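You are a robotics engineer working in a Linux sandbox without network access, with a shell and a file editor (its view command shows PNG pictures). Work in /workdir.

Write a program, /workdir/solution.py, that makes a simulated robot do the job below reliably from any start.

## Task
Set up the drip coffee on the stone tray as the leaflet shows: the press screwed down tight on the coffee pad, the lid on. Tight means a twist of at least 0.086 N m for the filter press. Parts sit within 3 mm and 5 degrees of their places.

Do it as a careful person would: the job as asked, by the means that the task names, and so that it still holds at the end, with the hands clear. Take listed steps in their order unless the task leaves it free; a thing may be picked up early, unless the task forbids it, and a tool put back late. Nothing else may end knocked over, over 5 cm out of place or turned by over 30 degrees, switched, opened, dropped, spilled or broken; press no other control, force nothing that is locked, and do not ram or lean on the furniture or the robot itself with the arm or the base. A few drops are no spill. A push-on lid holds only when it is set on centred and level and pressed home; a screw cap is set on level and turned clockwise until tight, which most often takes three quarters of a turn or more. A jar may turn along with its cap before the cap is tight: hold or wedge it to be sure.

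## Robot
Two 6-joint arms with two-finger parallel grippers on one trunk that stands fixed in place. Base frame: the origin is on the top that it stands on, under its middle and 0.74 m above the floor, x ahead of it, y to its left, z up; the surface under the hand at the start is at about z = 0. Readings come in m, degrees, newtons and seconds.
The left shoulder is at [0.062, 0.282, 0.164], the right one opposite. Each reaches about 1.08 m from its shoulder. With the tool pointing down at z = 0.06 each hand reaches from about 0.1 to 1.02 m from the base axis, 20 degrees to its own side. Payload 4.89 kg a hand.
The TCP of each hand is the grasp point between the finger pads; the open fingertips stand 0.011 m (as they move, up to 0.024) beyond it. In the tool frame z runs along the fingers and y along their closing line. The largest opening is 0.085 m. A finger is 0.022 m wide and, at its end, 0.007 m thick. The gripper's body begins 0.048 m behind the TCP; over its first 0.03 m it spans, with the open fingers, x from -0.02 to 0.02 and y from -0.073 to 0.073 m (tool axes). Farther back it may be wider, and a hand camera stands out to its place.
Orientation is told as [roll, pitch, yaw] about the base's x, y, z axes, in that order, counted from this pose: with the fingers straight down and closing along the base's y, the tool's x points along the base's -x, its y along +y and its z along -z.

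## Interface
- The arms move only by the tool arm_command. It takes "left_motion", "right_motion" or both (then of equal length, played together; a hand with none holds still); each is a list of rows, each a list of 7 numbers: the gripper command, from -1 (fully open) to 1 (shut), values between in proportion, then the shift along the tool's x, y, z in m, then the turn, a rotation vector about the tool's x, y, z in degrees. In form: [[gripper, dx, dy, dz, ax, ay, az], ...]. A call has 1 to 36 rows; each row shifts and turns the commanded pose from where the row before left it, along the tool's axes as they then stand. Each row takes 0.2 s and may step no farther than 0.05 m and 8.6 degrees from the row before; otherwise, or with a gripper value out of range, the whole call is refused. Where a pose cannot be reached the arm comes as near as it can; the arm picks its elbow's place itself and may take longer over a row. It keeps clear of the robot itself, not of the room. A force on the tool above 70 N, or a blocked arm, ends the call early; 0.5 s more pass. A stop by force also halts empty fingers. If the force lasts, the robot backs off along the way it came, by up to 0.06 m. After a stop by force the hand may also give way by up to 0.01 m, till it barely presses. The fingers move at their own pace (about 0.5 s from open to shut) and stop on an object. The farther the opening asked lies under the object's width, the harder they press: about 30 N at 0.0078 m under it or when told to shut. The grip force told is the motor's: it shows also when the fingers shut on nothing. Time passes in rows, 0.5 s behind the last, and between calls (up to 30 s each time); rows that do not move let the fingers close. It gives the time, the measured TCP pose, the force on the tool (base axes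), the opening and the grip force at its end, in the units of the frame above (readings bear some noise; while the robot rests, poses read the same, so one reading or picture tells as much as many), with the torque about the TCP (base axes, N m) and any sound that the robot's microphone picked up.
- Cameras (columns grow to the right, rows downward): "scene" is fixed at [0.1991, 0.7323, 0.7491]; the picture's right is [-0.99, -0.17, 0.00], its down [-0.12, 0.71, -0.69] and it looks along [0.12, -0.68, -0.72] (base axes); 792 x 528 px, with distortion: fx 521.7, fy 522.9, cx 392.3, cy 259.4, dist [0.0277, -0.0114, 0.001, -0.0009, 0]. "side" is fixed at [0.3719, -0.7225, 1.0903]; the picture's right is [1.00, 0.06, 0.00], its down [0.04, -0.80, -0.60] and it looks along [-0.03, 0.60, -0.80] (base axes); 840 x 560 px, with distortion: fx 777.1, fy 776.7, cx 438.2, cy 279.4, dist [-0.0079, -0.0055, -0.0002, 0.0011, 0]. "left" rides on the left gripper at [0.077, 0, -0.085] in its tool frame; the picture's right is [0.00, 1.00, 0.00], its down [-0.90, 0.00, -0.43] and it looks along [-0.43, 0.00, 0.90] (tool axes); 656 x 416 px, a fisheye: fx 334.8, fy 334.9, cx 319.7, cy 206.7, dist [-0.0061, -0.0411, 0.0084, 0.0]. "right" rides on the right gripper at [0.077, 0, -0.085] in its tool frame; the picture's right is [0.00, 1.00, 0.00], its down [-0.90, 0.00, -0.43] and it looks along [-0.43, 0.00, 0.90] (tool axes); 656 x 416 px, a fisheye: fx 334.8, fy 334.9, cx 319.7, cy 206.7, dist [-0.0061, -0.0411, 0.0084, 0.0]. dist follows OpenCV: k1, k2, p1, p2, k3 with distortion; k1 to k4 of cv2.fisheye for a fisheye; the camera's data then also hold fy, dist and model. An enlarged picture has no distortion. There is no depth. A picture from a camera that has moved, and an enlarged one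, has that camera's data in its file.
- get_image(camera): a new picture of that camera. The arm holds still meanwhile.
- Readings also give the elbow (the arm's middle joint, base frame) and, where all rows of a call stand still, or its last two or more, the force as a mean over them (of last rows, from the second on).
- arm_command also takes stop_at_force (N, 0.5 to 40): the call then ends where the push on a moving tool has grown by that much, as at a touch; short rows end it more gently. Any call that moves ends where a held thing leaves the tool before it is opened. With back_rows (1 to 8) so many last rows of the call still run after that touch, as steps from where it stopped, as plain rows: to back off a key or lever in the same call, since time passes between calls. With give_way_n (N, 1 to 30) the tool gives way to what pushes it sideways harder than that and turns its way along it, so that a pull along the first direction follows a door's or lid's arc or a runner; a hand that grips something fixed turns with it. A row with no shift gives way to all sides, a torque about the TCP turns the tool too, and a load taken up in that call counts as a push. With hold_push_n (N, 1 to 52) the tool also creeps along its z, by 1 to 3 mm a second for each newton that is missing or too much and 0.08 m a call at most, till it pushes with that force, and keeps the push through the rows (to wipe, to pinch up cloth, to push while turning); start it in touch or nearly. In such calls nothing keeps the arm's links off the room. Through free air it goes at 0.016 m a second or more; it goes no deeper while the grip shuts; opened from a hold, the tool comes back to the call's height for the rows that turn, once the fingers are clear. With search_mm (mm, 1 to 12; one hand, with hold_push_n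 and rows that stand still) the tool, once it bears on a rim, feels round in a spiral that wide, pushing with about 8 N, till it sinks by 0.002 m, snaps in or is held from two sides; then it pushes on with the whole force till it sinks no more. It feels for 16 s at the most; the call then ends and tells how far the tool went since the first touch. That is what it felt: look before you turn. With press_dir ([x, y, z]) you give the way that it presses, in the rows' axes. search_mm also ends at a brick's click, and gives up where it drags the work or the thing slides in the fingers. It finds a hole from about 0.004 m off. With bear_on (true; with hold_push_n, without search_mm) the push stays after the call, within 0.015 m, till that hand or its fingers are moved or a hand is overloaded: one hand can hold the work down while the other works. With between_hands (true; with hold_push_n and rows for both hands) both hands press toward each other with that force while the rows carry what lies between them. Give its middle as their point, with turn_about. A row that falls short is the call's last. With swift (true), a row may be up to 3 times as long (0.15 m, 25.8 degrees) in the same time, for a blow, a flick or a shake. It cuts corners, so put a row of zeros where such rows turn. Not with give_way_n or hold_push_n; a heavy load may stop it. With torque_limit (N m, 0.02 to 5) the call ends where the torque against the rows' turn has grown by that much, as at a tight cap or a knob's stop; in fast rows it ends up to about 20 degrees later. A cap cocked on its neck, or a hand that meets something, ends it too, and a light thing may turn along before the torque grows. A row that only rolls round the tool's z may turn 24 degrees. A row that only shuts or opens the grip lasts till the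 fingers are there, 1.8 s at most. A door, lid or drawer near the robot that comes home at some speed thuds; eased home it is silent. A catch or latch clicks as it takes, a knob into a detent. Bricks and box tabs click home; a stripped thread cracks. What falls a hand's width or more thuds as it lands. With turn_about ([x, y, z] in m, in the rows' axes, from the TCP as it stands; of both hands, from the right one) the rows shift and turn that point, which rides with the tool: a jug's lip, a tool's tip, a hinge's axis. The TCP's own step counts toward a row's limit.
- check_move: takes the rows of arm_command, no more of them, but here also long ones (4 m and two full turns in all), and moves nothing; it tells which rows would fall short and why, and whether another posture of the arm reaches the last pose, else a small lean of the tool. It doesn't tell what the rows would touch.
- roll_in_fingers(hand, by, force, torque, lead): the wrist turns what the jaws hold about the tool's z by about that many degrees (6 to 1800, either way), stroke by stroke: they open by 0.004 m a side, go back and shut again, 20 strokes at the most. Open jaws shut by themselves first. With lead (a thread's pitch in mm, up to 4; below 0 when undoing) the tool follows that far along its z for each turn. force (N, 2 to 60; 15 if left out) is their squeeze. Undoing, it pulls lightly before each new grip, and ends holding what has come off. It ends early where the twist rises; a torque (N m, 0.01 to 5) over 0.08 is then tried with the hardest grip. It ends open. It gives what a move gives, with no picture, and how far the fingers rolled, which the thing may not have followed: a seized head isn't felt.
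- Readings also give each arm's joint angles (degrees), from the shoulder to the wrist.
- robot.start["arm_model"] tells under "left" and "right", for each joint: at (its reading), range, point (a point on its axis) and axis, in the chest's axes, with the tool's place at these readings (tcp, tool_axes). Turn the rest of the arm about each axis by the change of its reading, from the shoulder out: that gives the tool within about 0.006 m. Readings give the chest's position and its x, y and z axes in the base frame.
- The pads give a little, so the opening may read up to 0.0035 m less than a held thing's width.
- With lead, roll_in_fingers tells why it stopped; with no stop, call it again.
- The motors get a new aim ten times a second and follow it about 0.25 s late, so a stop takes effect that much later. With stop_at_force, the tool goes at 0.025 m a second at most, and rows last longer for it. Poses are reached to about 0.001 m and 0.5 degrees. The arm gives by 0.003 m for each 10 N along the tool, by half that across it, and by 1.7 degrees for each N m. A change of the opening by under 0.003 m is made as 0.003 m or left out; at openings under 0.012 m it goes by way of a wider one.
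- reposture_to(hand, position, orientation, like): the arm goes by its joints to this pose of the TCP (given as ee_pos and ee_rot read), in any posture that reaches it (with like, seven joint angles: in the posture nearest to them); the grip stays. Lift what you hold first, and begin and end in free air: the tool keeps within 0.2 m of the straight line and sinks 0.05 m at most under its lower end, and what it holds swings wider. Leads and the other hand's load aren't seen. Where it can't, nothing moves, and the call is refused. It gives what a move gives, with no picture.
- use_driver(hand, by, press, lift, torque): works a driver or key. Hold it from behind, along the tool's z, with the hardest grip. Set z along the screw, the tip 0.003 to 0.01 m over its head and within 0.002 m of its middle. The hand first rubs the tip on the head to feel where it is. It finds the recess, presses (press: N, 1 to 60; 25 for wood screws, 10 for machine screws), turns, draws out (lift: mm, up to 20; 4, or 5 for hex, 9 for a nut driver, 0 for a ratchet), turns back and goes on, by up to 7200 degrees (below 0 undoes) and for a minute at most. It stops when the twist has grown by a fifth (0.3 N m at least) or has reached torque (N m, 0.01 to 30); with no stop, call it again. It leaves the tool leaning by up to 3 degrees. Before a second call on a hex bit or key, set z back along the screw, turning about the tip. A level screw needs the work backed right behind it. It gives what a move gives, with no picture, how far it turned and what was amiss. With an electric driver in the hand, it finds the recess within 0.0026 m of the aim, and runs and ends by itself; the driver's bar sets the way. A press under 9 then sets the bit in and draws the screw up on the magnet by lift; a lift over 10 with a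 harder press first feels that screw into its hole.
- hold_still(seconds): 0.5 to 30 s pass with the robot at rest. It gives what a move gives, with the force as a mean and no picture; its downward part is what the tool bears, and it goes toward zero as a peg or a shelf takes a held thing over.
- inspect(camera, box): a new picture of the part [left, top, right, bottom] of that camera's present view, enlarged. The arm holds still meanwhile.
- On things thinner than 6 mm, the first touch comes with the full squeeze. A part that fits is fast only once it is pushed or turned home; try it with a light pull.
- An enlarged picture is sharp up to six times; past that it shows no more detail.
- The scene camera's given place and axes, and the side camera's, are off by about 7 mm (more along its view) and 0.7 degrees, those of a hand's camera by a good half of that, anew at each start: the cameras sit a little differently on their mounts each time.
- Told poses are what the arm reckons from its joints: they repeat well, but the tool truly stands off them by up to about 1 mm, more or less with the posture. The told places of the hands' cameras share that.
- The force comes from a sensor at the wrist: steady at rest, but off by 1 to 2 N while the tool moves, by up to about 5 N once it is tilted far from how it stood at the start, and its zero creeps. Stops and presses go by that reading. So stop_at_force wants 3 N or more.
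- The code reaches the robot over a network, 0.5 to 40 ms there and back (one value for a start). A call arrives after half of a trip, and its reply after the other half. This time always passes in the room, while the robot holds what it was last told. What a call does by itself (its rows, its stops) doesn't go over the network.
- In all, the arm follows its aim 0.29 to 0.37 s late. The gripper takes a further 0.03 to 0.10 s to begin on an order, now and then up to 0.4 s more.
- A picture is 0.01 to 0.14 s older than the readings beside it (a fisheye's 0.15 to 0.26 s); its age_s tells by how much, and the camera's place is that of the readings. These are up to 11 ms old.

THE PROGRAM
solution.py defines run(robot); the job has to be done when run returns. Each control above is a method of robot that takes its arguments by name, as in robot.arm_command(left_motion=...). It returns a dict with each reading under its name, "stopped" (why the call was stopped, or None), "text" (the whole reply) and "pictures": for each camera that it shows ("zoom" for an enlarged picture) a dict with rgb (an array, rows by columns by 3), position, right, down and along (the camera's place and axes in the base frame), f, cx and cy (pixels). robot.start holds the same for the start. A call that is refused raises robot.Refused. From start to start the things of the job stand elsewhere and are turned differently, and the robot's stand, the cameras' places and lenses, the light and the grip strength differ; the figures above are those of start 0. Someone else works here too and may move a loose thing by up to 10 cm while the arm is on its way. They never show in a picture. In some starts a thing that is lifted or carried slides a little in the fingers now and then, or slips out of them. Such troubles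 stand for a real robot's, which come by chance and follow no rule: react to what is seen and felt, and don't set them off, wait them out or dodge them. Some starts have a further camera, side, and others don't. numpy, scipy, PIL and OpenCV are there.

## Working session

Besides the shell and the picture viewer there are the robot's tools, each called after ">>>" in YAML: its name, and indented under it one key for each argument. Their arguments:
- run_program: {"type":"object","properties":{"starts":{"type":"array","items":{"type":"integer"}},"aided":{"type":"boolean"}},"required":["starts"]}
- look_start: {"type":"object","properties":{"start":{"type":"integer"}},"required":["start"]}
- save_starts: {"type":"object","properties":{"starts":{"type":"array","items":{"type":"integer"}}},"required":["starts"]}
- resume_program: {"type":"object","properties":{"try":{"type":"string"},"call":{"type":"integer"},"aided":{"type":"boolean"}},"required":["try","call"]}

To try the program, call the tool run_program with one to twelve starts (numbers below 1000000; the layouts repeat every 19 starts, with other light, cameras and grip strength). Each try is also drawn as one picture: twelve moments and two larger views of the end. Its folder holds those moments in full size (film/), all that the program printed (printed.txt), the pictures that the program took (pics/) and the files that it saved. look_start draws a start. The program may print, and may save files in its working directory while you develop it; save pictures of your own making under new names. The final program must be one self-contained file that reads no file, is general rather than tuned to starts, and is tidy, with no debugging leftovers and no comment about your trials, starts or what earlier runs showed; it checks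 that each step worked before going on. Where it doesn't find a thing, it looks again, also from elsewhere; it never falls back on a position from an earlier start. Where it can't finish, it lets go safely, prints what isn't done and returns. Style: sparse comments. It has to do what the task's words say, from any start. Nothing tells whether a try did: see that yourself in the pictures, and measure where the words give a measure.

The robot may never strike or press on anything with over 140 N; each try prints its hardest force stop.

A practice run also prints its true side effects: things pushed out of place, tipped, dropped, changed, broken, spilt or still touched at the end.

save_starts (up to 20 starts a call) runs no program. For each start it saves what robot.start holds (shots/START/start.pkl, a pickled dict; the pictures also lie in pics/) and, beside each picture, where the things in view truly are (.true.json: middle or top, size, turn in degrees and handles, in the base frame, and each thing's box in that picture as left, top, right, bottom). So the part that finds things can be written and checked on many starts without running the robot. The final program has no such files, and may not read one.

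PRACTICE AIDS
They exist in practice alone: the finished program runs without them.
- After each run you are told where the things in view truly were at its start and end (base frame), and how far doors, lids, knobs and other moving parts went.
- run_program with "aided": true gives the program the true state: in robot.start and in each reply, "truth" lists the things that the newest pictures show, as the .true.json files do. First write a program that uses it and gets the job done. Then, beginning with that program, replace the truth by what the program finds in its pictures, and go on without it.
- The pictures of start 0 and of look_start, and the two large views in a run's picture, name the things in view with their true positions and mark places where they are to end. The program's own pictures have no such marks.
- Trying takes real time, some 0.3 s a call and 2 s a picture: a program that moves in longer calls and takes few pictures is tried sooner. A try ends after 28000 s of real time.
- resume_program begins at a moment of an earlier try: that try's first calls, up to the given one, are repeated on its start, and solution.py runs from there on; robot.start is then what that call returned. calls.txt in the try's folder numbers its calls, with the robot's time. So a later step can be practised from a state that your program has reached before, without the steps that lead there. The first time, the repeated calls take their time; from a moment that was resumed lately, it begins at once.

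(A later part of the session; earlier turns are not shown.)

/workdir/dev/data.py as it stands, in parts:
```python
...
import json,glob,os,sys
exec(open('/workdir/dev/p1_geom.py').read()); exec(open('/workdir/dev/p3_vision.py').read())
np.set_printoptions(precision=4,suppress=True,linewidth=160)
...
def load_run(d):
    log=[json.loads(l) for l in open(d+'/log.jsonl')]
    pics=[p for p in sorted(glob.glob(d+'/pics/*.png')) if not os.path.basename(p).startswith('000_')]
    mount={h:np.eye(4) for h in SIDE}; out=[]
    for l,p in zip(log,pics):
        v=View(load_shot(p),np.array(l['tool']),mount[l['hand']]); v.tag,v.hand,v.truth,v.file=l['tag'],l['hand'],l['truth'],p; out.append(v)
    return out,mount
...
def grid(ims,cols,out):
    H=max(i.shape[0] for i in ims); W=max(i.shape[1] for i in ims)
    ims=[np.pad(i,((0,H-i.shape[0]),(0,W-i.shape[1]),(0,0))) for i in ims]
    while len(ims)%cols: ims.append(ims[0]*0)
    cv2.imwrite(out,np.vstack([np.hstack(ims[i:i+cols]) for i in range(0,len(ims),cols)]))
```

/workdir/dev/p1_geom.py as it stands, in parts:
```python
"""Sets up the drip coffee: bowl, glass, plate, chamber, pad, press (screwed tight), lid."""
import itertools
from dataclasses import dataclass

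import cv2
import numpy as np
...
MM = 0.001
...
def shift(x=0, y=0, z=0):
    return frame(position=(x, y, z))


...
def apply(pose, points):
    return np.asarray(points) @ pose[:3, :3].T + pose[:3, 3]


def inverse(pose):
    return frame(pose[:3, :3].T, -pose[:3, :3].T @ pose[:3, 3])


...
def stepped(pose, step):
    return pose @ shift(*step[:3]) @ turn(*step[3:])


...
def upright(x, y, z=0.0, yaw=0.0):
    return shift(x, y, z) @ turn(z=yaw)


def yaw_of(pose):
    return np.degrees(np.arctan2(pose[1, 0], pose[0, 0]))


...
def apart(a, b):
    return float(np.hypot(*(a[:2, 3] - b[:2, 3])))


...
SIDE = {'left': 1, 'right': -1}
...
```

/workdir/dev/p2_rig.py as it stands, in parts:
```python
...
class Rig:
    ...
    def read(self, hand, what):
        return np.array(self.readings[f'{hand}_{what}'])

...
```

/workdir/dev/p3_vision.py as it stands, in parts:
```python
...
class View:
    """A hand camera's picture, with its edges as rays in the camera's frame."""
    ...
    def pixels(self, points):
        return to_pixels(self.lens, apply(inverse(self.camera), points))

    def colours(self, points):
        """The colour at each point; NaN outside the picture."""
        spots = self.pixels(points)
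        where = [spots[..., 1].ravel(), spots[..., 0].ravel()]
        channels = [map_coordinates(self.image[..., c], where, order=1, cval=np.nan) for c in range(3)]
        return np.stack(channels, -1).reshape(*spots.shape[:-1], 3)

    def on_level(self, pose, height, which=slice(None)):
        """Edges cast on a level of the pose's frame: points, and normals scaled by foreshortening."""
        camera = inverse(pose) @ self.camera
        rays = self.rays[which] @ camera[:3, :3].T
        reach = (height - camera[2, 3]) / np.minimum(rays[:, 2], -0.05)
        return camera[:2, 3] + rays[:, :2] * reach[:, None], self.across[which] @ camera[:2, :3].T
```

View /workdir/v/a.png

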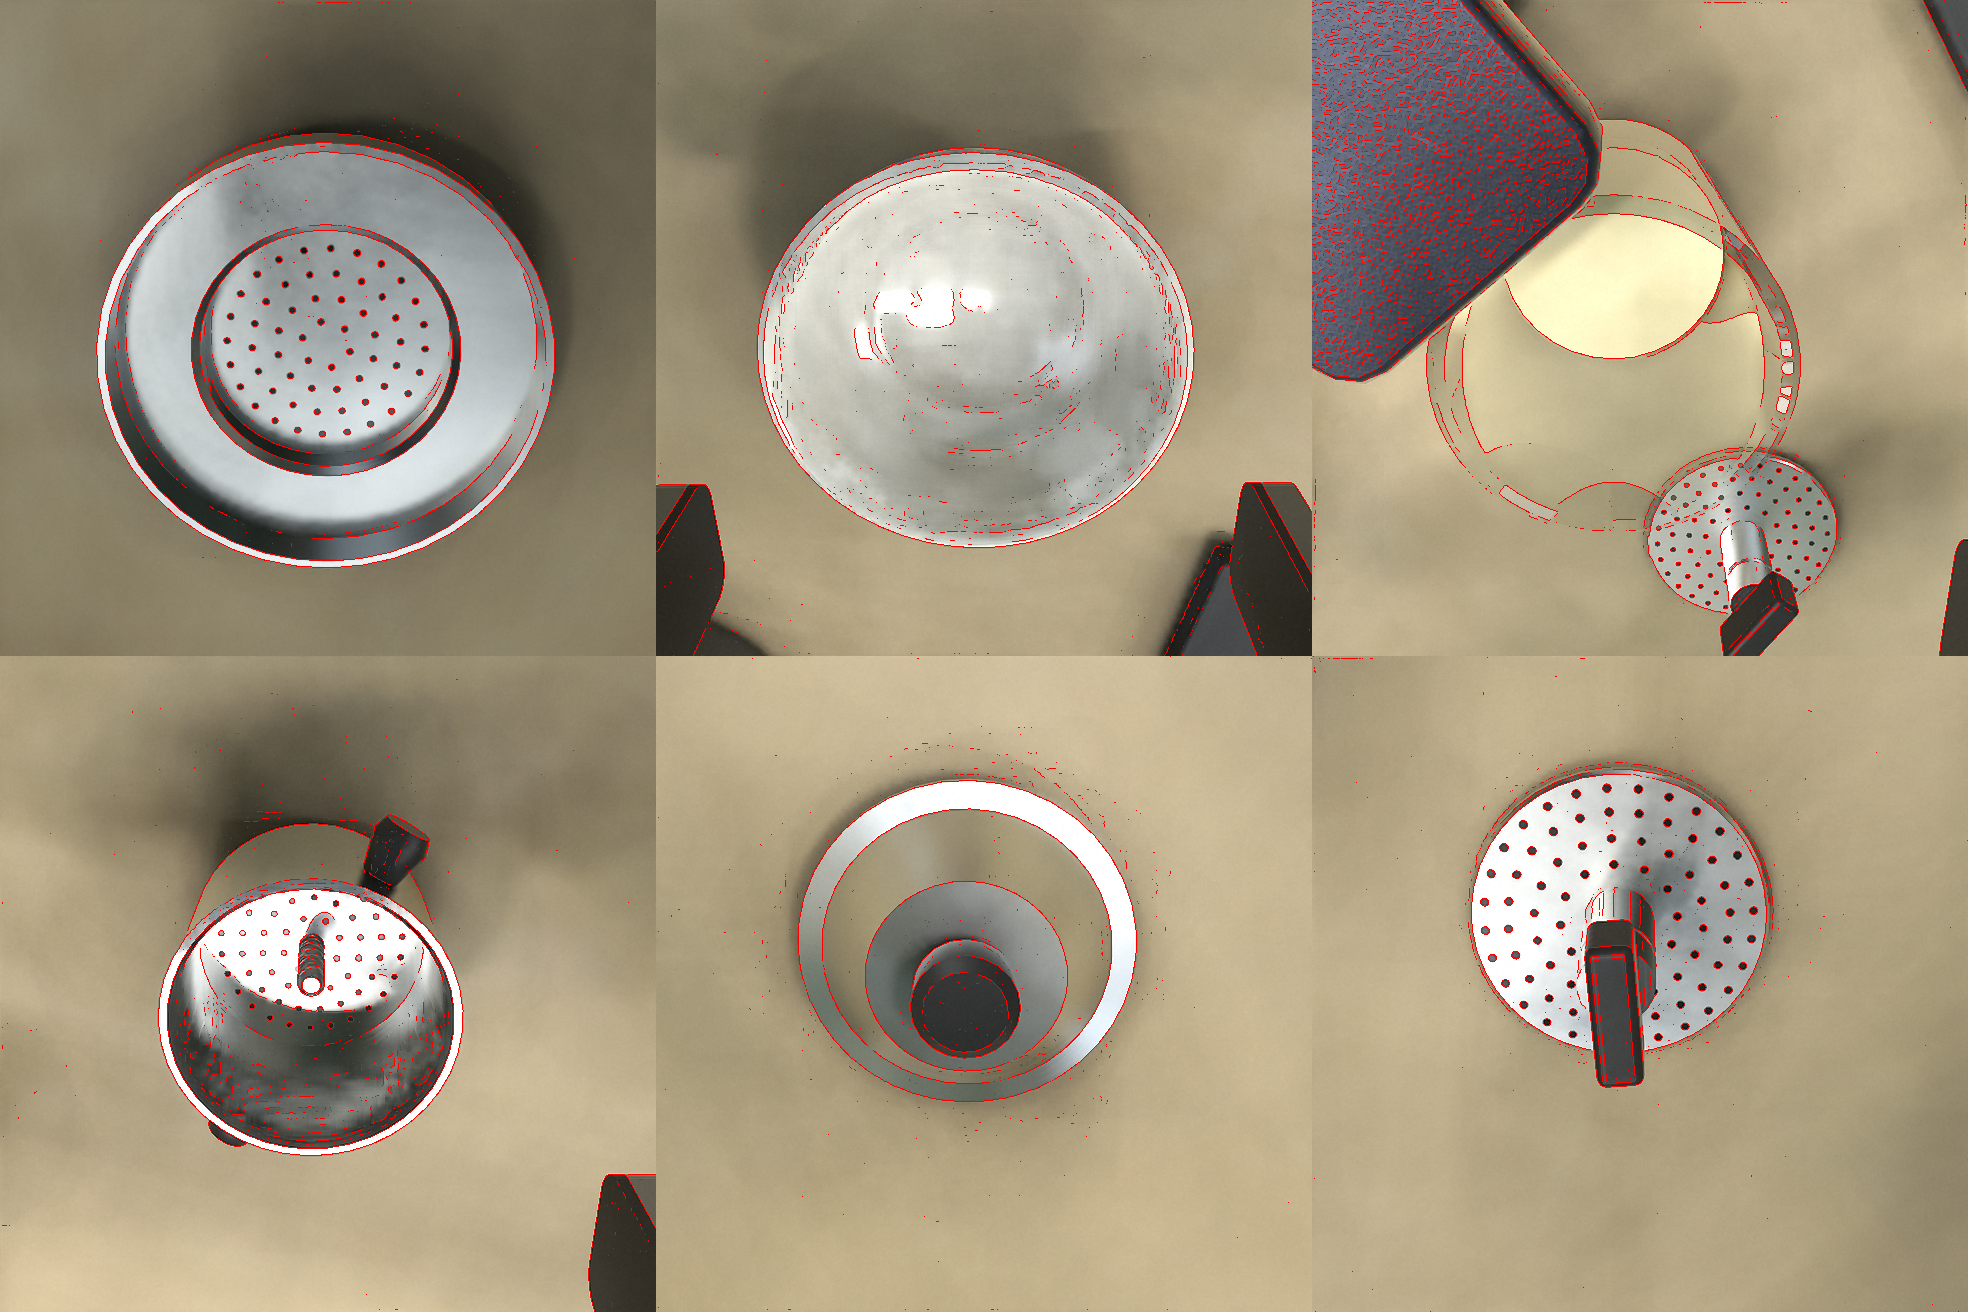

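```bash
cd /workdir && cat >> dev/p3_vision.py <<'E'


# ---------------------------------------------------------------- round things

SECTORS = 72


def misfit(view, pose, circle, which=slice(None)):
    """Per edge: its distance from the circle across the line of sight, how parallel it runs, its sector."""
    points, normals = view.on_level(pose, circle[1], which)
    radius, scale = np.linalg.norm(points, axis=1) + 1e-9, np.linalg.norm(normals, axis=1) + 1e-9
    sector = (np.arctan2(points[:, 1], points[:, 0]) / (2 * np.pi) % 1 * SECTORS).astype(int) % SECTORS
    return (radius - circle[0]) * scale, np.abs((points * normals).sum(1)) / (radius * scale), sector


def nearest_edges(view, pose, circle, reach, among):
    """The best edge within reach in each sector of the circle."""
    distance, parallel, sector = misfit(view, pose, circle, among)
    good = np.flatnonzero((np.abs(distance) < reach) & (parallel > 0.97))
    good = good[np.argsort(np.abs(distance[good]))]
    return among[good[np.unique(sector[good], return_index=True)[1]]]


def edges_round(view, pose, circle, margin):
    points = view.on_level(pose, circle[1])[0]
    return np.flatnonzero(np.abs(np.linalg.norm(points, axis=1) - circle[0]) < margin)


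def centres(view, pose, circles, span, cell, count):
    """Likely places in the pose's plane, by letting each edge vote for the circles' centre."""
    bins = np.arange(-span - cell / 2, span + cell, cell)
    votes = np.zeros((len(bins) - 1,) * 2, np.float32)
    for radius, height in circles:
        points, normals = view.on_level(pose, height)
        normals *= radius / (np.linalg.norm(normals, axis=1, keepdims=True) + 1e-9)
        votes += np.histogram2d(*np.r_[points + normals, points - normals].T, bins=[bins, bins])[0]
    votes = cv2.GaussianBlur(votes, (0, 0), 1) - cv2.GaussianBlur(votes, (0, 0), 3)
    peaks = np.argwhere((votes == cv2.dilate(votes, np.ones((5, 5)))) & (votes > 0))
    peaks = peaks[np.argsort(-votes[tuple(peaks.T)])[:count]]
    return [pose @ shift(*(bins[peak] + cell / 2)) for peak in peaks]


def settle(views, pose, circles, slack, grain):
    """Fits the circles to the edges. slack: how far x, y, z (m) and the two tilts (degrees) may be off.

    Returns the pose and, per view, the share of each circle that the edges bear out."""
    slack = np.array([*slack, 0], float)
    pairs = [(view, circle, edges_round(view, pose, circle, 0.012)) for view in views for circle in circles]
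    state = np.zeros(6)
    for reach in grain * np.array([6, 4, 2.5, 1.5, 1]):
        at = stepped(pose, state * slack)
        chosen = [(view, circle, nearest_edges(view, at, circle, reach, among)) for view, circle, among in pairs]

        def errors(trial):
            at = stepped(pose, trial * slack)
            return np.concatenate([misfit(view, at, circle, which)[0] for view, circle, which in chosen]) / reach

        for _ in range(2):
            error = errors(state)
            slope = np.stack([errors(state + 0.01 * unit) - error if free else 0 * error
                              for unit, free in zip(np.eye(6), slack)], 1) * 100
            weighted = slope.T / (1 + 6 * error ** 2)
            state -= np.linalg.solve(weighted @ slope + np.eye(6), weighted @ error + state)
    pose = stepped(pose, state * slack)
    shares = [len(nearest_edges(view, pose, circle, grain, among)) / SECTORS for view, circle, among in pairs]
    return pose, np.reshape(shares, (len(views), -1))
E
cat > /tmp/e.py <<'E'
exec(open('/workdir/dev/data.py').read())
import time
for run in ('013_start100','013_start111'):
  V,M=load_run('/workdir/runs/'+run)
  for h in SIDE:
    C=[v for v in V if v.tag=='calib' and v.hand==h]
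    if not C: continue
    c=C[0].truth['stone tray']['centre']; circ=[(0.0378,0.02),(0.033,0.02)]
    pts=[]
    for v in C:
        t=time.time()
        best=max((settle([v],p,circ,[.01,.01,.01,1,1],0.0003) for p in centres(v,upright(*c[:2]),circ,0.02,0.001,2)),key=lambda r:r[1].sum())
        p=apply(best[0],[0,0,.02]); pts.append(apply(inverse(v.tool),p)); print(h,p,best[1],round(time.time()-t,2))
    def res(x):
        m=stepped(np.eye(4),x[:6]); out=[]
        for v,p in zip(C,pts):
            o=v.seat[:3,3]; out.append(apply(v.tool@m,o+(p-o)*x[8])-[x[6],x[7],0.02])
        return np.concatenate(out)*1000
    for fixed in (0,1):
        r=least_squares(lambda x:np.r_[res(x),x[:3]*50,x[3:6]*0.4,(x[8]-1)*1e4*fixed],[0,0,0,0,0,0,c[0],c[1],1],x_scale=[.001]*3+[.3]*3+[.001]*3)
        print(r.x,c,'rms',res(r.x).reshape(-1,3).std(0))
E
python3 /tmp/e.py
```

```text
left [0.0791 0.1581 0.019 ] [[0.3889 0.5278]] 0.03
left [0.0757 0.1591 0.0268] [[1. 1.]] 0.03
left [0.0762 0.1559 0.0191] [[0.4028 0.5   ]] 0.03
left [0.078  0.155  0.0195] [[0.3889 0.5556]] 0.03
left [0.0799 0.156  0.0197] [[0.4306 0.5833]] 0.03
left [0.0757 0.1557 0.0201] [[0.3472 0.5833]] 0.03
[ 0.0067 -0.0002 -0.0071 -0.6017 -1.6386  0.1557  0.078   0.1565  1.0375] [0.079, 0.156, 0.01] rms [1.754  1.342  1.3157]
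[ 0.0035 -0.0002  0.0012 -0.5947 -1.7226  0.1752  0.078   0.1564  1.    ] [0.079, 0.156, 0.01] rms [1.4408 0.9293 2.3985]
right [0.0761 0.1547 0.0181] [[0.4722 0.3611]] 0.03
right [0.0807 0.1529 0.0128] [[1.     0.9861]] 0.03
right [0.0833 0.1559 0.0221] [[0.3611 0.3333]] 0.03
right [0.0807 0.1607 0.023 ] [[0.3472 0.3611]] 0.03
right [0.0835 0.1553 0.0131] [[1.     0.9167]] 0.03
right [0.0756 0.1517 0.013 ] [[1. 1.]] 0.03
[-0.0064  0.0041  0.014   0.4829 -0.5881  0.8327  0.0795  0.1561  0.9235] [0.079, 0.156, 0.01] rms [1.5984 1.3174 2.8212]
[-0.0003  0.0046 -0.0033  0.4623 -0.4021  0.7865  0.0792  0.156   1.    ] [0.079, 0.156, 0.01] rms [0.8272 0.8215 4.6217]
left [ 0.3527 -0.1219  0.0147] [[1. 1.]] 0.03
left [ 0.3531 -0.1247  0.0154] [[1. 1.]] 0.03
left [ 0.3562 -0.1261  0.0149] [[1. 1.]] 0.03
left [ 0.3575 -0.1234  0.0148] [[1. 1.]] 0.03
left [ 0.3544 -0.126   0.0147] [[1. 1.]] 0.03
left [ 0.3533 -0.1217  0.0149] [[0.9861 1.    ]] 0.03
[ 0.0026  0.0025 -0.0055  0.0918 -0.4021 -0.0477  0.355  -0.1235  1.0021] [0.355, -0.123, 0.01] rms [0.1429 0.09   0.133 ]
[ 0.0024  0.0025 -0.005   0.0929 -0.4063 -0.0465  0.355  -0.1236  1.    ] [0.355, -0.123, 0.01] rms [0.1336 0.0712 0.1808]
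```

```bash
cd /workdir && cat >> dev/p3_vision.py <<'E'


def locate(view, guesses, circles, span, slack):
    """The best fit in a close picture near any of the guesses, and the mean share borne out."""
    starts = [start for guess in guesses for start in centres(view, guess, circles, span, MM, 2)]
    fits = [settle([view], start, circles, slack, 0.3 * MM) for start in starts]
    return max([(pose, shares.mean()) for pose, shares in fits], key=lambda fit: fit[1], default=(guesses[0], 0))
E
cat > /tmp/e.py <<'E'
exec(open('/workdir/dev/data.py').read())
import time,pickle
ALL=[]
for run in ('013_start100','013_start111'):
  V,M=load_run('/workdir/runs/'+run); ALL+=V
  for h in SIDE:
    C=[v for v in V if v.tag=='calib' and v.hand==h]
    if not C: continue
    c=C[0].truth['stone tray']['centre']; circ=[(0.0378,0.02),(0.033,0.02)]
    pts=[]
    for v in C:
        best=locate(v,[upright(*c[:2],z) for z in np.arange(-0.012,0.013,0.004)],circ,0.02,[.01,.01,.01,1,1])
        p=apply(best[0],[0,0,.02]); pts.append(apply(inverse(v.tool),p))
    def res(x):
        m=stepped(np.eye(4),x[:6]); out=[]
        for v,p in zip(C,pts):
            o=v.seat[:3,3]; out.append(apply(v.tool@m,o+(p-o)*x[8])-[x[6],x[7],0.02])
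        return np.concatenate(out)*1000
    for fixed in (0,1):
        r=least_squares(lambda x:np.r_[res(x),x[:3]*50,x[3:6]*0.4,(x[8]-1)*1e4*fixed],[0,0,0,0,0,0,c[0],c[1],1],x_scale=[.001]*3+[.3]*3+[.001]*3)
        print(r.x,c,'rms',res(r.x).reshape(-1,3).std(0))
    M[h][:]=stepped(np.eye(4),r.x[:6])
pickle.dump([(v.lens,v.tool,v.mount,v.tag,v.truth,v.file) for v in ALL],open('/tmp/all.pkl','wb'))
TOP={'filter plate':[(.043,.018)],'warming bowl':[(.0515,.05)],'coffee glass':[(.0315,.085),(.0245,.026)],'filter chamber':[(.03,.058),(.028,.058)],'coffee pad':[(.0255,.014)],'filter lid':[(.031,.008),(.0175,.023)],'filter press':[(.0255,.003)]}
from scipy.ndimage import maximum_filter
ims=[]
for n,circ in TOP.items():
    vs=[v for v in ALL if v.tag==n]
    Z=np.arange(0,0.09,0.00025); acc=np.zeros((len(Z),560))
    for v in vs:
        c=v.truth[n]['centre']
        pose,sh=locate(v,[upright(*c[:2])],circ,0.004,[.003,.003,0,0,0]); print(n,(pose[:2,3]-c[:2])*1000,round(sh,2))
        for i,z in enumerate(Z):
            p,nn=v.on_level(pose,z); r=np.linalg.norm(p,axis=1); par=np.abs((p*nn).sum(1))/r/np.linalg.norm(nn,axis=1)
            k=(par>0.98)&(r<0.0555); sec=((np.arctan2(p[k,1],p[k,0])/(2*np.pi)%1)*72).astype(int)%72
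            H=np.zeros((560,72)); H[(r[k]*1e4+0.5).astype(int),sec]=1
            acc[i]+=maximum_filter(H,(3,1)).mean(1)/len(vs)
    acc=cv2.GaussianBlur(acc,(0,0),0.8)
    pk=np.argwhere((acc==maximum_filter(acc,(25,9)))&(acc>0.25)); print(n,[(r/10,float(Z[i]*1000),round(float(acc[i,r]),2)) for i,r in pk.tolist()])
    im=cv2.applyColorMap((np.clip(acc[::-1],0,1)*255).astype('uint8'),cv2.COLORMAP_TURBO); cv2.putText(im,n,(5,20),0,0.6,(255,255,255)); ims.append(im)
grid(ims,3,'/workdir/v/a.png')
E
python3 /tmp/e.py
```

```text
[-0.0036  0.0004  0.008  -0.4054  0.2131  0.3821  0.078   0.1566  0.9967] [0.079, 0.156, 0.01] rms [0.0573 0.0342 0.2159]
[-0.0034  0.0004  0.0073 -0.4061  0.2216  0.3803  0.078   0.1566  1.    ] [0.079, 0.156, 0.01] rms [0.0475 0.0642 0.2573]
[ 0.0016  0.0029 -0.0095 -0.1459 -0.3851  0.0663  0.0785  0.1555  1.0065] [0.079, 0.156, 0.01] rms [0.1027 0.1402 0.1102]
[ 0.0011  0.0028 -0.008  -0.1429 -0.4031  0.0716  0.0786  0.1556  1.    ] [0.079, 0.156, 0.01] rms [0.111  0.1245 0.2989]
[ 0.0024  0.0025 -0.0052  0.0898 -0.3656 -0.0641  0.355  -0.1235  1.0005] [0.355, -0.123, 0.01] rms [0.1324 0.0797 0.1351]
[ 0.0023  0.0025 -0.0051  0.09   -0.3665 -0.0638  0.355  -0.1235  1.    ] [0.355, -0.123, 0.01] rms [0.1304 0.0756 0.1426]
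filter plate [-0.4901 -0.3266] 1.0
filter plate [-0.4632 -0.2357] 1.0
filter plate [0.1905 0.2503] 1.0
filter plate [0.5802 0.0664] 1.0
filter plate [(24.9, 1.75, 0.64), (19.3, 2.2500000000000004, 0.29), (42.3, 5.0, 0.4), (24.9, 7.5, 0.83), (26.4, 9.000000000000002, 0.91), (41.0, 9.5, 0.72), (24.9, 16.0, 0.26), (41.3, 18.000000000000004, 0.91), (42.9, 18.000000000000004, 0.93), (24.1, 19.75, 0.3), (38.6, 27.0, 0.32)]
warming bowl [ 0.5498 -0.8354] 0.69
warming bowl [-0.2691 -1.3667] 0.81
warming bowl [(53.8, 31.25, 0.25), (51.2, 32.5, 0.29), (50.3, 38.0, 0.37), (54.2, 38.5, 0.31), (49.7, 40.5, 0.37), (53.3, 42.5, 0.36), (48.7, 46.0, 0.4), (51.0, 46.75, 0.41), (47.8, 49.75, 0.59), (51.5, 51.00000000000001, 0.8), (46.3, 51.75000000000001, 0.34), (49.8, 52.00000000000001, 0.74), (46.1, 58.0, 0.39), (44.9, 59.50000000000001, 0.32), (46.3, 63.5, 0.3), (42.0, 64.25, 0.25), (43.7, 65.0, 0.3), (43.0, 67.0, 0.29), (44.4, 68.0, 0.31), (41.2, 71.25000000000001, 0.26), (41.9, 74.25, 0.27)]
coffee glass [-2.0558  0.1034] 0.51
coffee glass [-0.2054 -0.6348] 0.55
coffee glass [(24.8, 18.5, 0.33), (23.8, 27.0, 0.56), (33.0, 66.75, 0.28), (28.6, 82.5, 0.54), (31.6, 82.75, 0.54), (30.4, 83.25, 0.37), (27.7, 87.50000000000001, 0.4), (30.7, 87.50000000000001, 0.4), (29.7, 89.75, 0.31)]
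filter chamber [ 0.2776 -0.0961] 0.83
filter chamber [ 0.2356 -0.3174] 0.55
filter chamber [-0.05    0.2719] 0.83
filter chamber [0.5127 0.1303] 0.97
filter chamber [(27.8, 4.500000000000001, 0.25), (27.2, 10.75, 0.43), (3.0, 11.25, 0.28), (2.9, 35.75000000000001, 0.38), (2.0, 36.5, 0.5), (29.0, 47.0, 0.37), (30.6, 48.5, 0.31), (27.1, 55.0, 0.53), (28.0, 58.0, 0.86), (29.7, 58.0, 0.88), (25.4, 62.0, 0.26), (26.5, 63.75, 0.37), (24.2, 66.5, 0.28), (27.3, 66.5, 0.29)]
coffee pad [-0.6554 -0.5089] 0.99
coffee pad [-1.2065 -0.6401] 1.0
coffee pad [(25.5, 2.0, 0.38), (5.1, 6.0, 0.32), (5.4, 12.0, 0.85), (25.4, 13.75, 0.92), (7.9, 14.5, 0.9), (24.7, 14.5, 0.87)]
filter lid [-1.0405 -1.1386] 0.95
filter lid [-1.1096 -0.3815] 0.91
filter lid [(30.8, 8.25, 0.86), (26.3, 9.5, 0.9), (17.4, 22.5, 0.88), (9.0, 27.5, 0.32), (8.9, 35.25, 0.82), (6.9, 37.25, 0.77)]
filter press [-0.7304 -0.1882] 0.92
filter press [-0.1946 -1.0201] 0.78
filter press [-0.212   0.0271] 0.86
filter press [0.3212 0.3569] 0.99
filter press [(25.4, 3.0, 0.69), (26.0, 6.500000000000001, 0.37), (24.4, 13.75, 0.29)]
```

```bash
cd /workdir && cat > /tmp/e.py <<'E'
exec(open('/workdir/dev/data.py').read())
import pickle
V=[]
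for lens,tool,mount,tag,truth,file in pickle.load(open('/tmp/all.pkl','rb')):
    if tag=='survey': v=View(lens,tool,mount); v.truth=truth; V.append(v)
for s in range(19):
    d=pickle.load(open(f'shots/{s}/start.pkl','rb'))
    for h in SIDE:
        j=json.load(open(f'shots/{s}/pics/000_{h}.true.json')); j=j if isinstance(j,list) else j['things']
        v=View(d['pictures'][h],np.eye(4),np.eye(4)); v.truth={x['name']:x for x in j}; V.append(v)
PRO={'filter plate':(.033,.009),'warming bowl':(.03,.05),'coffee glass':(.012,.027),'filter chamber':(.02,.058),'coffee pad':(.017,.014),'filter lid':(.003,.035),'filter press':(.002,.04),'stone tray':(.05,.014)}
a=np.linspace(0,2*np.pi,16,endpoint=False); ring=np.c_[np.cos(a),np.sin(a),0*a]
g=np.array([[x,y,0] for x in np.arange(.1,.46,.02) for y in np.arange(-.3,.5,.02)])
for n,(r,z) in PRO.items():
    out=[]
    for v in V:
        if n not in v.truth: continue
        c=np.array([*v.truth[n]['centre'][:2],z]); col=v.colours(c+r*ring)
        if np.isnan(col).any(): continue
        px=v.pixels(c)
        if px[1]>250: continue
        t=np.nanmedian(v.colours(g),0)
        l=np.log((np.median(col,0)+5)/(t+5)); out.append([l[1],l[0]-l[1],l[2]-l[1]])
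    print(n,len(out)); print(np.nanpercentile(out,[5,25,50,75,95],axis=0).T.round(2))
E
python3 /tmp/e.py 2>&1 | grep -v Warn
```

```text
filter plate 13
[[-0.25 -0.01  0.32  0.44  0.48]
 [-0.15 -0.13 -0.09 -0.09 -0.08]
 [ 0.19  0.2   0.22  0.23  0.26]]
warming bowl 17
[[-0.75  0.09  0.16  0.2   0.32]
 [-0.12 -0.08 -0.08 -0.07 -0.06]
 [ 0.13  0.15  0.16  0.16  0.21]]
coffee glass 19
[[ 0.11  0.21  0.25  0.36  0.43]
 [-0.08 -0.07 -0.05 -0.04 -0.03]
 [-0.03 -0.01 -0.    0.05  0.09]]
filter chamber 9
[[-1.13 -0.97 -0.85 -0.53 -0.22]
 [-0.12 -0.11 -0.09 -0.09 -0.07]
 [ 0.11  0.13  0.13  0.15  0.18]]
coffee pad 18
[[-0.65 -0.56 -0.52 -0.51  0.02]
 [ 0.12  0.21  0.22  0.23  0.24]
 [-0.11 -0.09 -0.08 -0.06 -0.04]]
filter lid 21
[[-0.94 -0.8  -0.61 -0.35  0.07]
 [-0.12 -0.1  -0.09 -0.08 -0.02]
 [ 0.08  0.17  0.2   0.23  0.24]]
filter press 14
[[-2.05 -1.15 -0.66 -0.43  0.22]
 [-0.1  -0.08 -0.06 -0.02  0.04]
 [-0.07  0.05  0.13  0.19  0.22]]
stone tray 10
[[-0.85 -0.78 -0.71 -0.67 -0.58]
 [-0.1  -0.1  -0.09 -0.08 -0.07]
 [ 0.18  0.2   0.21  0.22  0.23]]
```

```bash
cd /workdir && cat > dev/p0_parts.py <<'E'
# ---------------------------------------------------------------- the parts, in millimetres

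@dataclass(eq=False)
class Part:
    name: str
    seat: float  # height of its foot in the finished stack
    radius: float
    height: float
    circles: list  # (radius, height) of the edges seen from above
    patch: tuple  # (radius, height) where its colour is read
    tint: tuple  # brightness, redness and blueness there, against the table's
    pinch: tuple = (0, 0)  # the fingertips' distance from the axis, and their height
    jaws: tuple = (0, 0, 0, 0)  # opening: coming, asked for, holding, letting go
    roll: float = 0
    dark: tuple = ()  # points within the dark features that show how it is turned

    def __post_init__(self):
        for field in ('seat', 'radius', 'height', 'circles', 'patch', 'pinch', 'jaws', 'dark'):
            setattr(self, field, np.multiply(getattr(self, field), MM))


def mirrored(*points):
    return [(a * x, b * y, z) for x, y, z in points for a in (1, -1) for b in (1, -1)]


TRAY = Part('tray', 0, 38, 20, [(37.8, 20), (33, 20)], (50, 14), (-0.7, -0.09, 0.21),
            dark=mirrored((93, 66, 14), (93, 56, 14), (83, 66, 14), (73, 66, 14)))
BOWL = Part('bowl', 14, 52, 50, [(51.5, 50.5), (49.8, 51)], (30, 50), (0.16, -0.08, 0.16),
            (46.8, 34), (25, 0, 4, 20), roll=9)
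GLASS = Part('glass', 25, 32, 85, [(31.5, 84.5), (28.5, 84.5), (23.8, 27)], (12, 27), (0.25, -0.05, 0),
             (0, 59.5), (82, 56, 62, 80))
PLATE = Part('plate', 103, 43, 18, [(42.9, 18), (41.3, 18), (26.4, 9), (24.9, 7.5)], (33, 9), (0.1, -0.1, 0.22),
             (42, 10.5), (20, 0, 3.5, 16))
CHAMBER = Part('chamber', 105, 30, 58, [(29.7, 58), (28, 58)], (20, 58), (-0.6, -0.09, 0.15),
               (0, 34), (80, 54, 59, 76), dark=mirrored((35, 4.3, 38), (37, 4.8, 38), (39, 5, 38)))
PAD = Part('pad', 115, 25.5, 14, [(25.4, 13.8), (7.9, 14.3), (5.4, 12)], (17, 14), (-0.52, 0.22, -0.08),
           (0, 7.2), (72, 47, 50.7, 62))
PRESS = Part('press', 132, 25.5, 45, [(25.4, 3)], (2, 40), (-0.9, -0.06, 0.13),
             (0, 33.5), (30, 0, 6.7, 20), dark=mirrored((11, 2.5, 44), (11, 2.5, 34), (8, 2.5, 44)))
LID = Part('lid', 157, 31, 37, [(30.8, 8.2), (26.3, 9.5), (17.4, 22.5), (8.9, 35.2)], (3, 35), (-0.7, -0.09, 0.2),
           (0, 26), (40, 0, 17.5, 34))
STACK = [TRAY, BOWL, GLASS, PLATE, CHAMBER, PAD, PRESS, LID]
TRAY_SIZE = np.array([0.19, 0.136, 0.014])
LEAFLET_SIZE = np.array([0.193, 0.42, 0.265])


E
python3 - <<'E'
s=open('dev/p3_vision.py').read()
old=s[s.index("def centres("):s.index("def settle(")]
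new='''def centres(views, pose, circles, span, cell):
    """Likely places in the pose's plane, best first: each edge votes for the circles' centre."""
    bins = np.arange(-span - cell / 2, span + cell, cell)
    votes = np.zeros((len(bins) - 1,) * 2, np.float32)
    for view, (radius, height) in itertools.product(views, circles):
        points, normals = view.on_level(pose, height)
        normals *= radius / (np.linalg.norm(normals, axis=1, keepdims=True) + 1e-9)
        votes += np.histogram2d(*np.r_[points + normals, points - normals].T, bins=[bins, bins])[0]
    votes = cv2.GaussianBlur(votes, (0, 0), 1) - cv2.GaussianBlur(votes, (0, 0), 3)
    peaks = np.argwhere((votes == cv2.dilate(votes, np.ones((5, 5)))) & (votes > 0))
    for peak in peaks[np.argsort(-votes[tuple(peaks.T)])]:
        yield pose @ shift(*(bins[peak] + cell / 2))


'''
s=s.replace(old,new).replace("for start in centres(view, guess, circles, span, MM, 2)]","for start in islice(centres([view], guess, circles, span, MM), 2)]")
s=s.replace("itertools.product","product")
s+='''

def ring(radius, height, count=16):
    angles = np.arange(count) * 2 * np.pi / count
    return np.c_[radius * np.cos(angles), radius * np.sin(angles), np.full(count, height)]


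# ---------------------------------------------------------------- the table from above

def tints(view, points):
    """Brightness, redness and blueness at the points, as logarithms, against the table's."""
    table = np.array(list(product(np.arange(0.1, 0.45, 0.02), np.arange(-0.4, 0.5, 0.02), [0])))
    ratio = np.log((view.colours(points) + 5) / (np.nanmedian(view.colours(table), 0) + 5))
    return ratio @ np.array([[0, 1, 0], [1, -1, 0], [0, -1, 1]]).T


def find_leaflet(views):
    """The pose of the middle of the leaflet's foot, with x pointing under it, or None."""
    depth, width, height = LEAFLET_SIZE
    slope = np.array([depth, 0, height]) / np.hypot(depth, height)
    along, up = np.linspace(-0.45, 0.45, 8) * width, np.linspace(0.02, 0.12, 4)

    def outline(inset):
        foot = [inset * (slope if inset > 0 else np.array([1, 0, 0])) + [0, y, 0] for y in along]
        return foot + [s * slope + [0, side * (width / 2 - inset), 0] for s in up for side in (1, -1)]

    best, spans = np.array([0.55, 0, 0]), np.array([0.25, 0.5, 20])
    for counts, inset in (((26, 34, 7), 0.025), ((9, 9, 9), 0.01), ((9, 9, 9), 0.004)):
        trials = best + np.array(list(product(*(np.linspace(-1, 1, n) for n in counts)))) * spans
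        poses = np.array([upright(x, y, 0, yaw) for x, y, yaw in trials])
        points = np.einsum('nij,skj->nski', poses[:, :3, :3], [outline(inset), outline(-inset)])
        seen = np.array([tints(view, points + poses[:, None, None, :3, 3]) for view in views])
        paper = np.where(seen[..., 0] > -0.5, np.clip(seen[..., 2] / 0.1, 0, 1), np.nan)
        score = np.nan_to_num(paper[:, :, 0] - paper[:, :, 1]).mean(2).sum(0)
        best, spans = trials[np.argmax(score)], 2.5 * spans / np.array(counts)
    return upright(best[0], best[1], 0, best[2]) if score.max() > 0.3 else None


def find_parts(views, parts, is_free):
    """Where the parts stand on the table, as far as the views tell."""
    sightings = []
    for part in parts:
        spots = filter(is_free, centres(views, upright(0.3, 0.05), part.circles, 0.65, 2 * MM))
        for spot in islice(spots, 10):
            marks = []
            for view in views:
                pose, shares = settle([view], spot, part.circles, [2 * MM, 2 * MM, 0, 0, 0], 0.9 * MM)
                tint = np.median(tints(view, apply(pose, ring(*part.patch))), 0)
                odd = np.nan_to_num(np.linalg.norm((tint - part.tint) / [0.7, 0.1, 0.12]), nan=9)
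                marks.append((shares.mean() + shares.max()) / 2 / (1 + odd ** 2 / 3))
            sightings.append((np.mean(sorted(marks)[-2:]), part, spot))
    found = {}
    for mark, part, spot in sorted(sightings, key=lambda sighting: -sighting[0]):
        if mark > 0.2 and part not in found and all(apart(spot, at) > 0.04 for at in found.values()):
            found[part] = spot
    find_parts.sightings = sightings
    return found
'''
open('dev/p3_vision.py','w').write(s)
s=open('dev/p1_geom.py').read().replace("import itertools\nfrom dataclasses import dataclass\n","from dataclasses import dataclass\nfrom itertools import count, islice, product\n")
open('dev/p1_geom.py','w').write(s)
s=open('dev/data.py').read().replace("exec(open('/workdir/dev/p3_vision.py').read())","exec(open('/workdir/dev/p0_parts.py').read()); exec(open('/workdir/dev/p3_vision.py').read())\nNAMES=dict(zip(STACK,['stone tray','warming bowl','coffee glass','filter plate','filter chamber','coffee pad','filter press','filter lid']))")
open('dev/data.py','w').write(s)
E
cat > /tmp/e.py <<'E'
exec(open('/workdir/dev/data.py').read())
import pickle,time
A=pickle.load(open('/tmp/all.pkl','rb'))
for run in ('100','111'):
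    V=[View(l,t,m) for l,t,m,tag,tr,f in A if tag=='survey' and 'start'+run in f]; truth=[a[4] for a in A if 'start'+run in a[5]][-1]
    t=time.time(); L=find_leaflet(V); print(apply(L,[.0965,0,0]),yaw_of(L),truth['leaflet'],time.time()-t)
    def free(p):
        q=(inverse(L)@p)[:2,3]
        return -0.1<p[0,3] and q[0]<0.2 and not(q[0]>0 and abs(q[1])<0.21)
    F=find_parts(V,STACK,free); print(time.time()-t)
    for p in STACK:
        c=truth[NAMES[p]]['centre']
        print(p.name,(F[p][:2,3]-c[:2])*1000 if p in F else None,[(round(m,2),min(truth,key=lambda n:np.hypot(*(s[:2,3]-truth[n]['centre'][:2])))[-5:]) for m,q,s in sorted(find_parts.sightings,key=lambda s:-s[0]) if q is p][:4])
E
python3 /tmp/e.py 2>&1 | sed 's/np.float64//g'
```

```text
[0.5414 0.105  0.    ] -3.0753968253968256 {'name': 'leaflet', 'centre': [0.542, 0.111, 0.133], 'size': [0.42, 0.193, 0.265], 'yaw': -93.0, 'tilt': 0, 'foot_top_z': [0.0, 0.265]} 0.7129342555999756
6.447228908538818
tray [-3.  0.] [((0.78), ' tray'), ((0.15), 'plate'), ((0.14), 'plate'), ((0.11), 'r lid')]
bowl [-2.  0.] [((0.61), ' bowl'), ((0.17), 'plate'), ((0.14), 'plate'), ((0.14), 'plate')]
glass [ 2. -1.] [((0.53), 'glass'), ((0.28), 'press'), ((0.25), 'plate'), ((0.19), 'amber')]
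plate [-2.  0.] [((0.57), 'plate'), ((0.24), 'press'), ((0.24), 'r lid'), ((0.22), 'e pad')]
chamber [0. 0.] [((0.57), ' tray'), ((0.47), ' tray'), ((0.45), 'r lid'), ((0.42), 'amber')]
pad [-3.  1.] [((0.65), 'e pad'), ((0.1), 'glass'), ((0.09), 'press'), ((0.09), 'r lid')]
press [-2.  1.] [((0.77), 'press'), ((0.45), 'e pad'), ((0.38), 'r lid'), ((0.36), 'glass')]
lid [-1.  0.] [((0.69), 'r lid'), ((0.33), ' tray'), ((0.33), 'press'), ((0.2), 'plate')]
[ 0.6197 -0.1622  0.    ] -2.7777777777777772 {'name': 'leaflet', 'centre': [0.619, -0.17, 0.133], 'size': [0.42, 0.193, 0.265], 'yaw': -92.0, 'tilt': 0, 'foot_top_z': [0.0, 0.265]} 0.3668198585510254
3.118222236633301
tray [-1.  1.] [((0.82), ' tray'), ((0.17), 'plate'), ((0.12), 'plate'), ((0.1), ' bowl')]
bowl [ 0. -1.] [((0.54), ' bowl'), ((0.15), 'plate'), ((0.15), 'plate'), ((0.11), 'plate')]
glass [2. 1.] [((0.54), 'glass'), ((0.19), ' tray'), ((0.15), ' tray'), ((0.12), 'plate')]
plate [0. 0.] [((0.56), 'plate'), ((0.16), ' bowl'), ((0.11), 'press'), ((0.11), 'glass')]
chamber [148. 249.] [((0.48), ' tray'), ((0.33), ' tray'), ((0.21), 'amber'), ((0.2), 'r lid')]
pad [0. 0.] [((0.28), 'e pad'), ((0.24), 'e pad'), ((0.1), 'glass'), ((0.04), 'plate')]
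press [ 0. -2.] [((0.3), 'press'), ((0.19), 'e pad'), ((0.18), 'glass'), ((0.16), 'plate')]
lid None [((0.26), ' tray'), ((0.22), 'plate'), ((0.15), 'r lid'), ((0.12), 'amber')]
```

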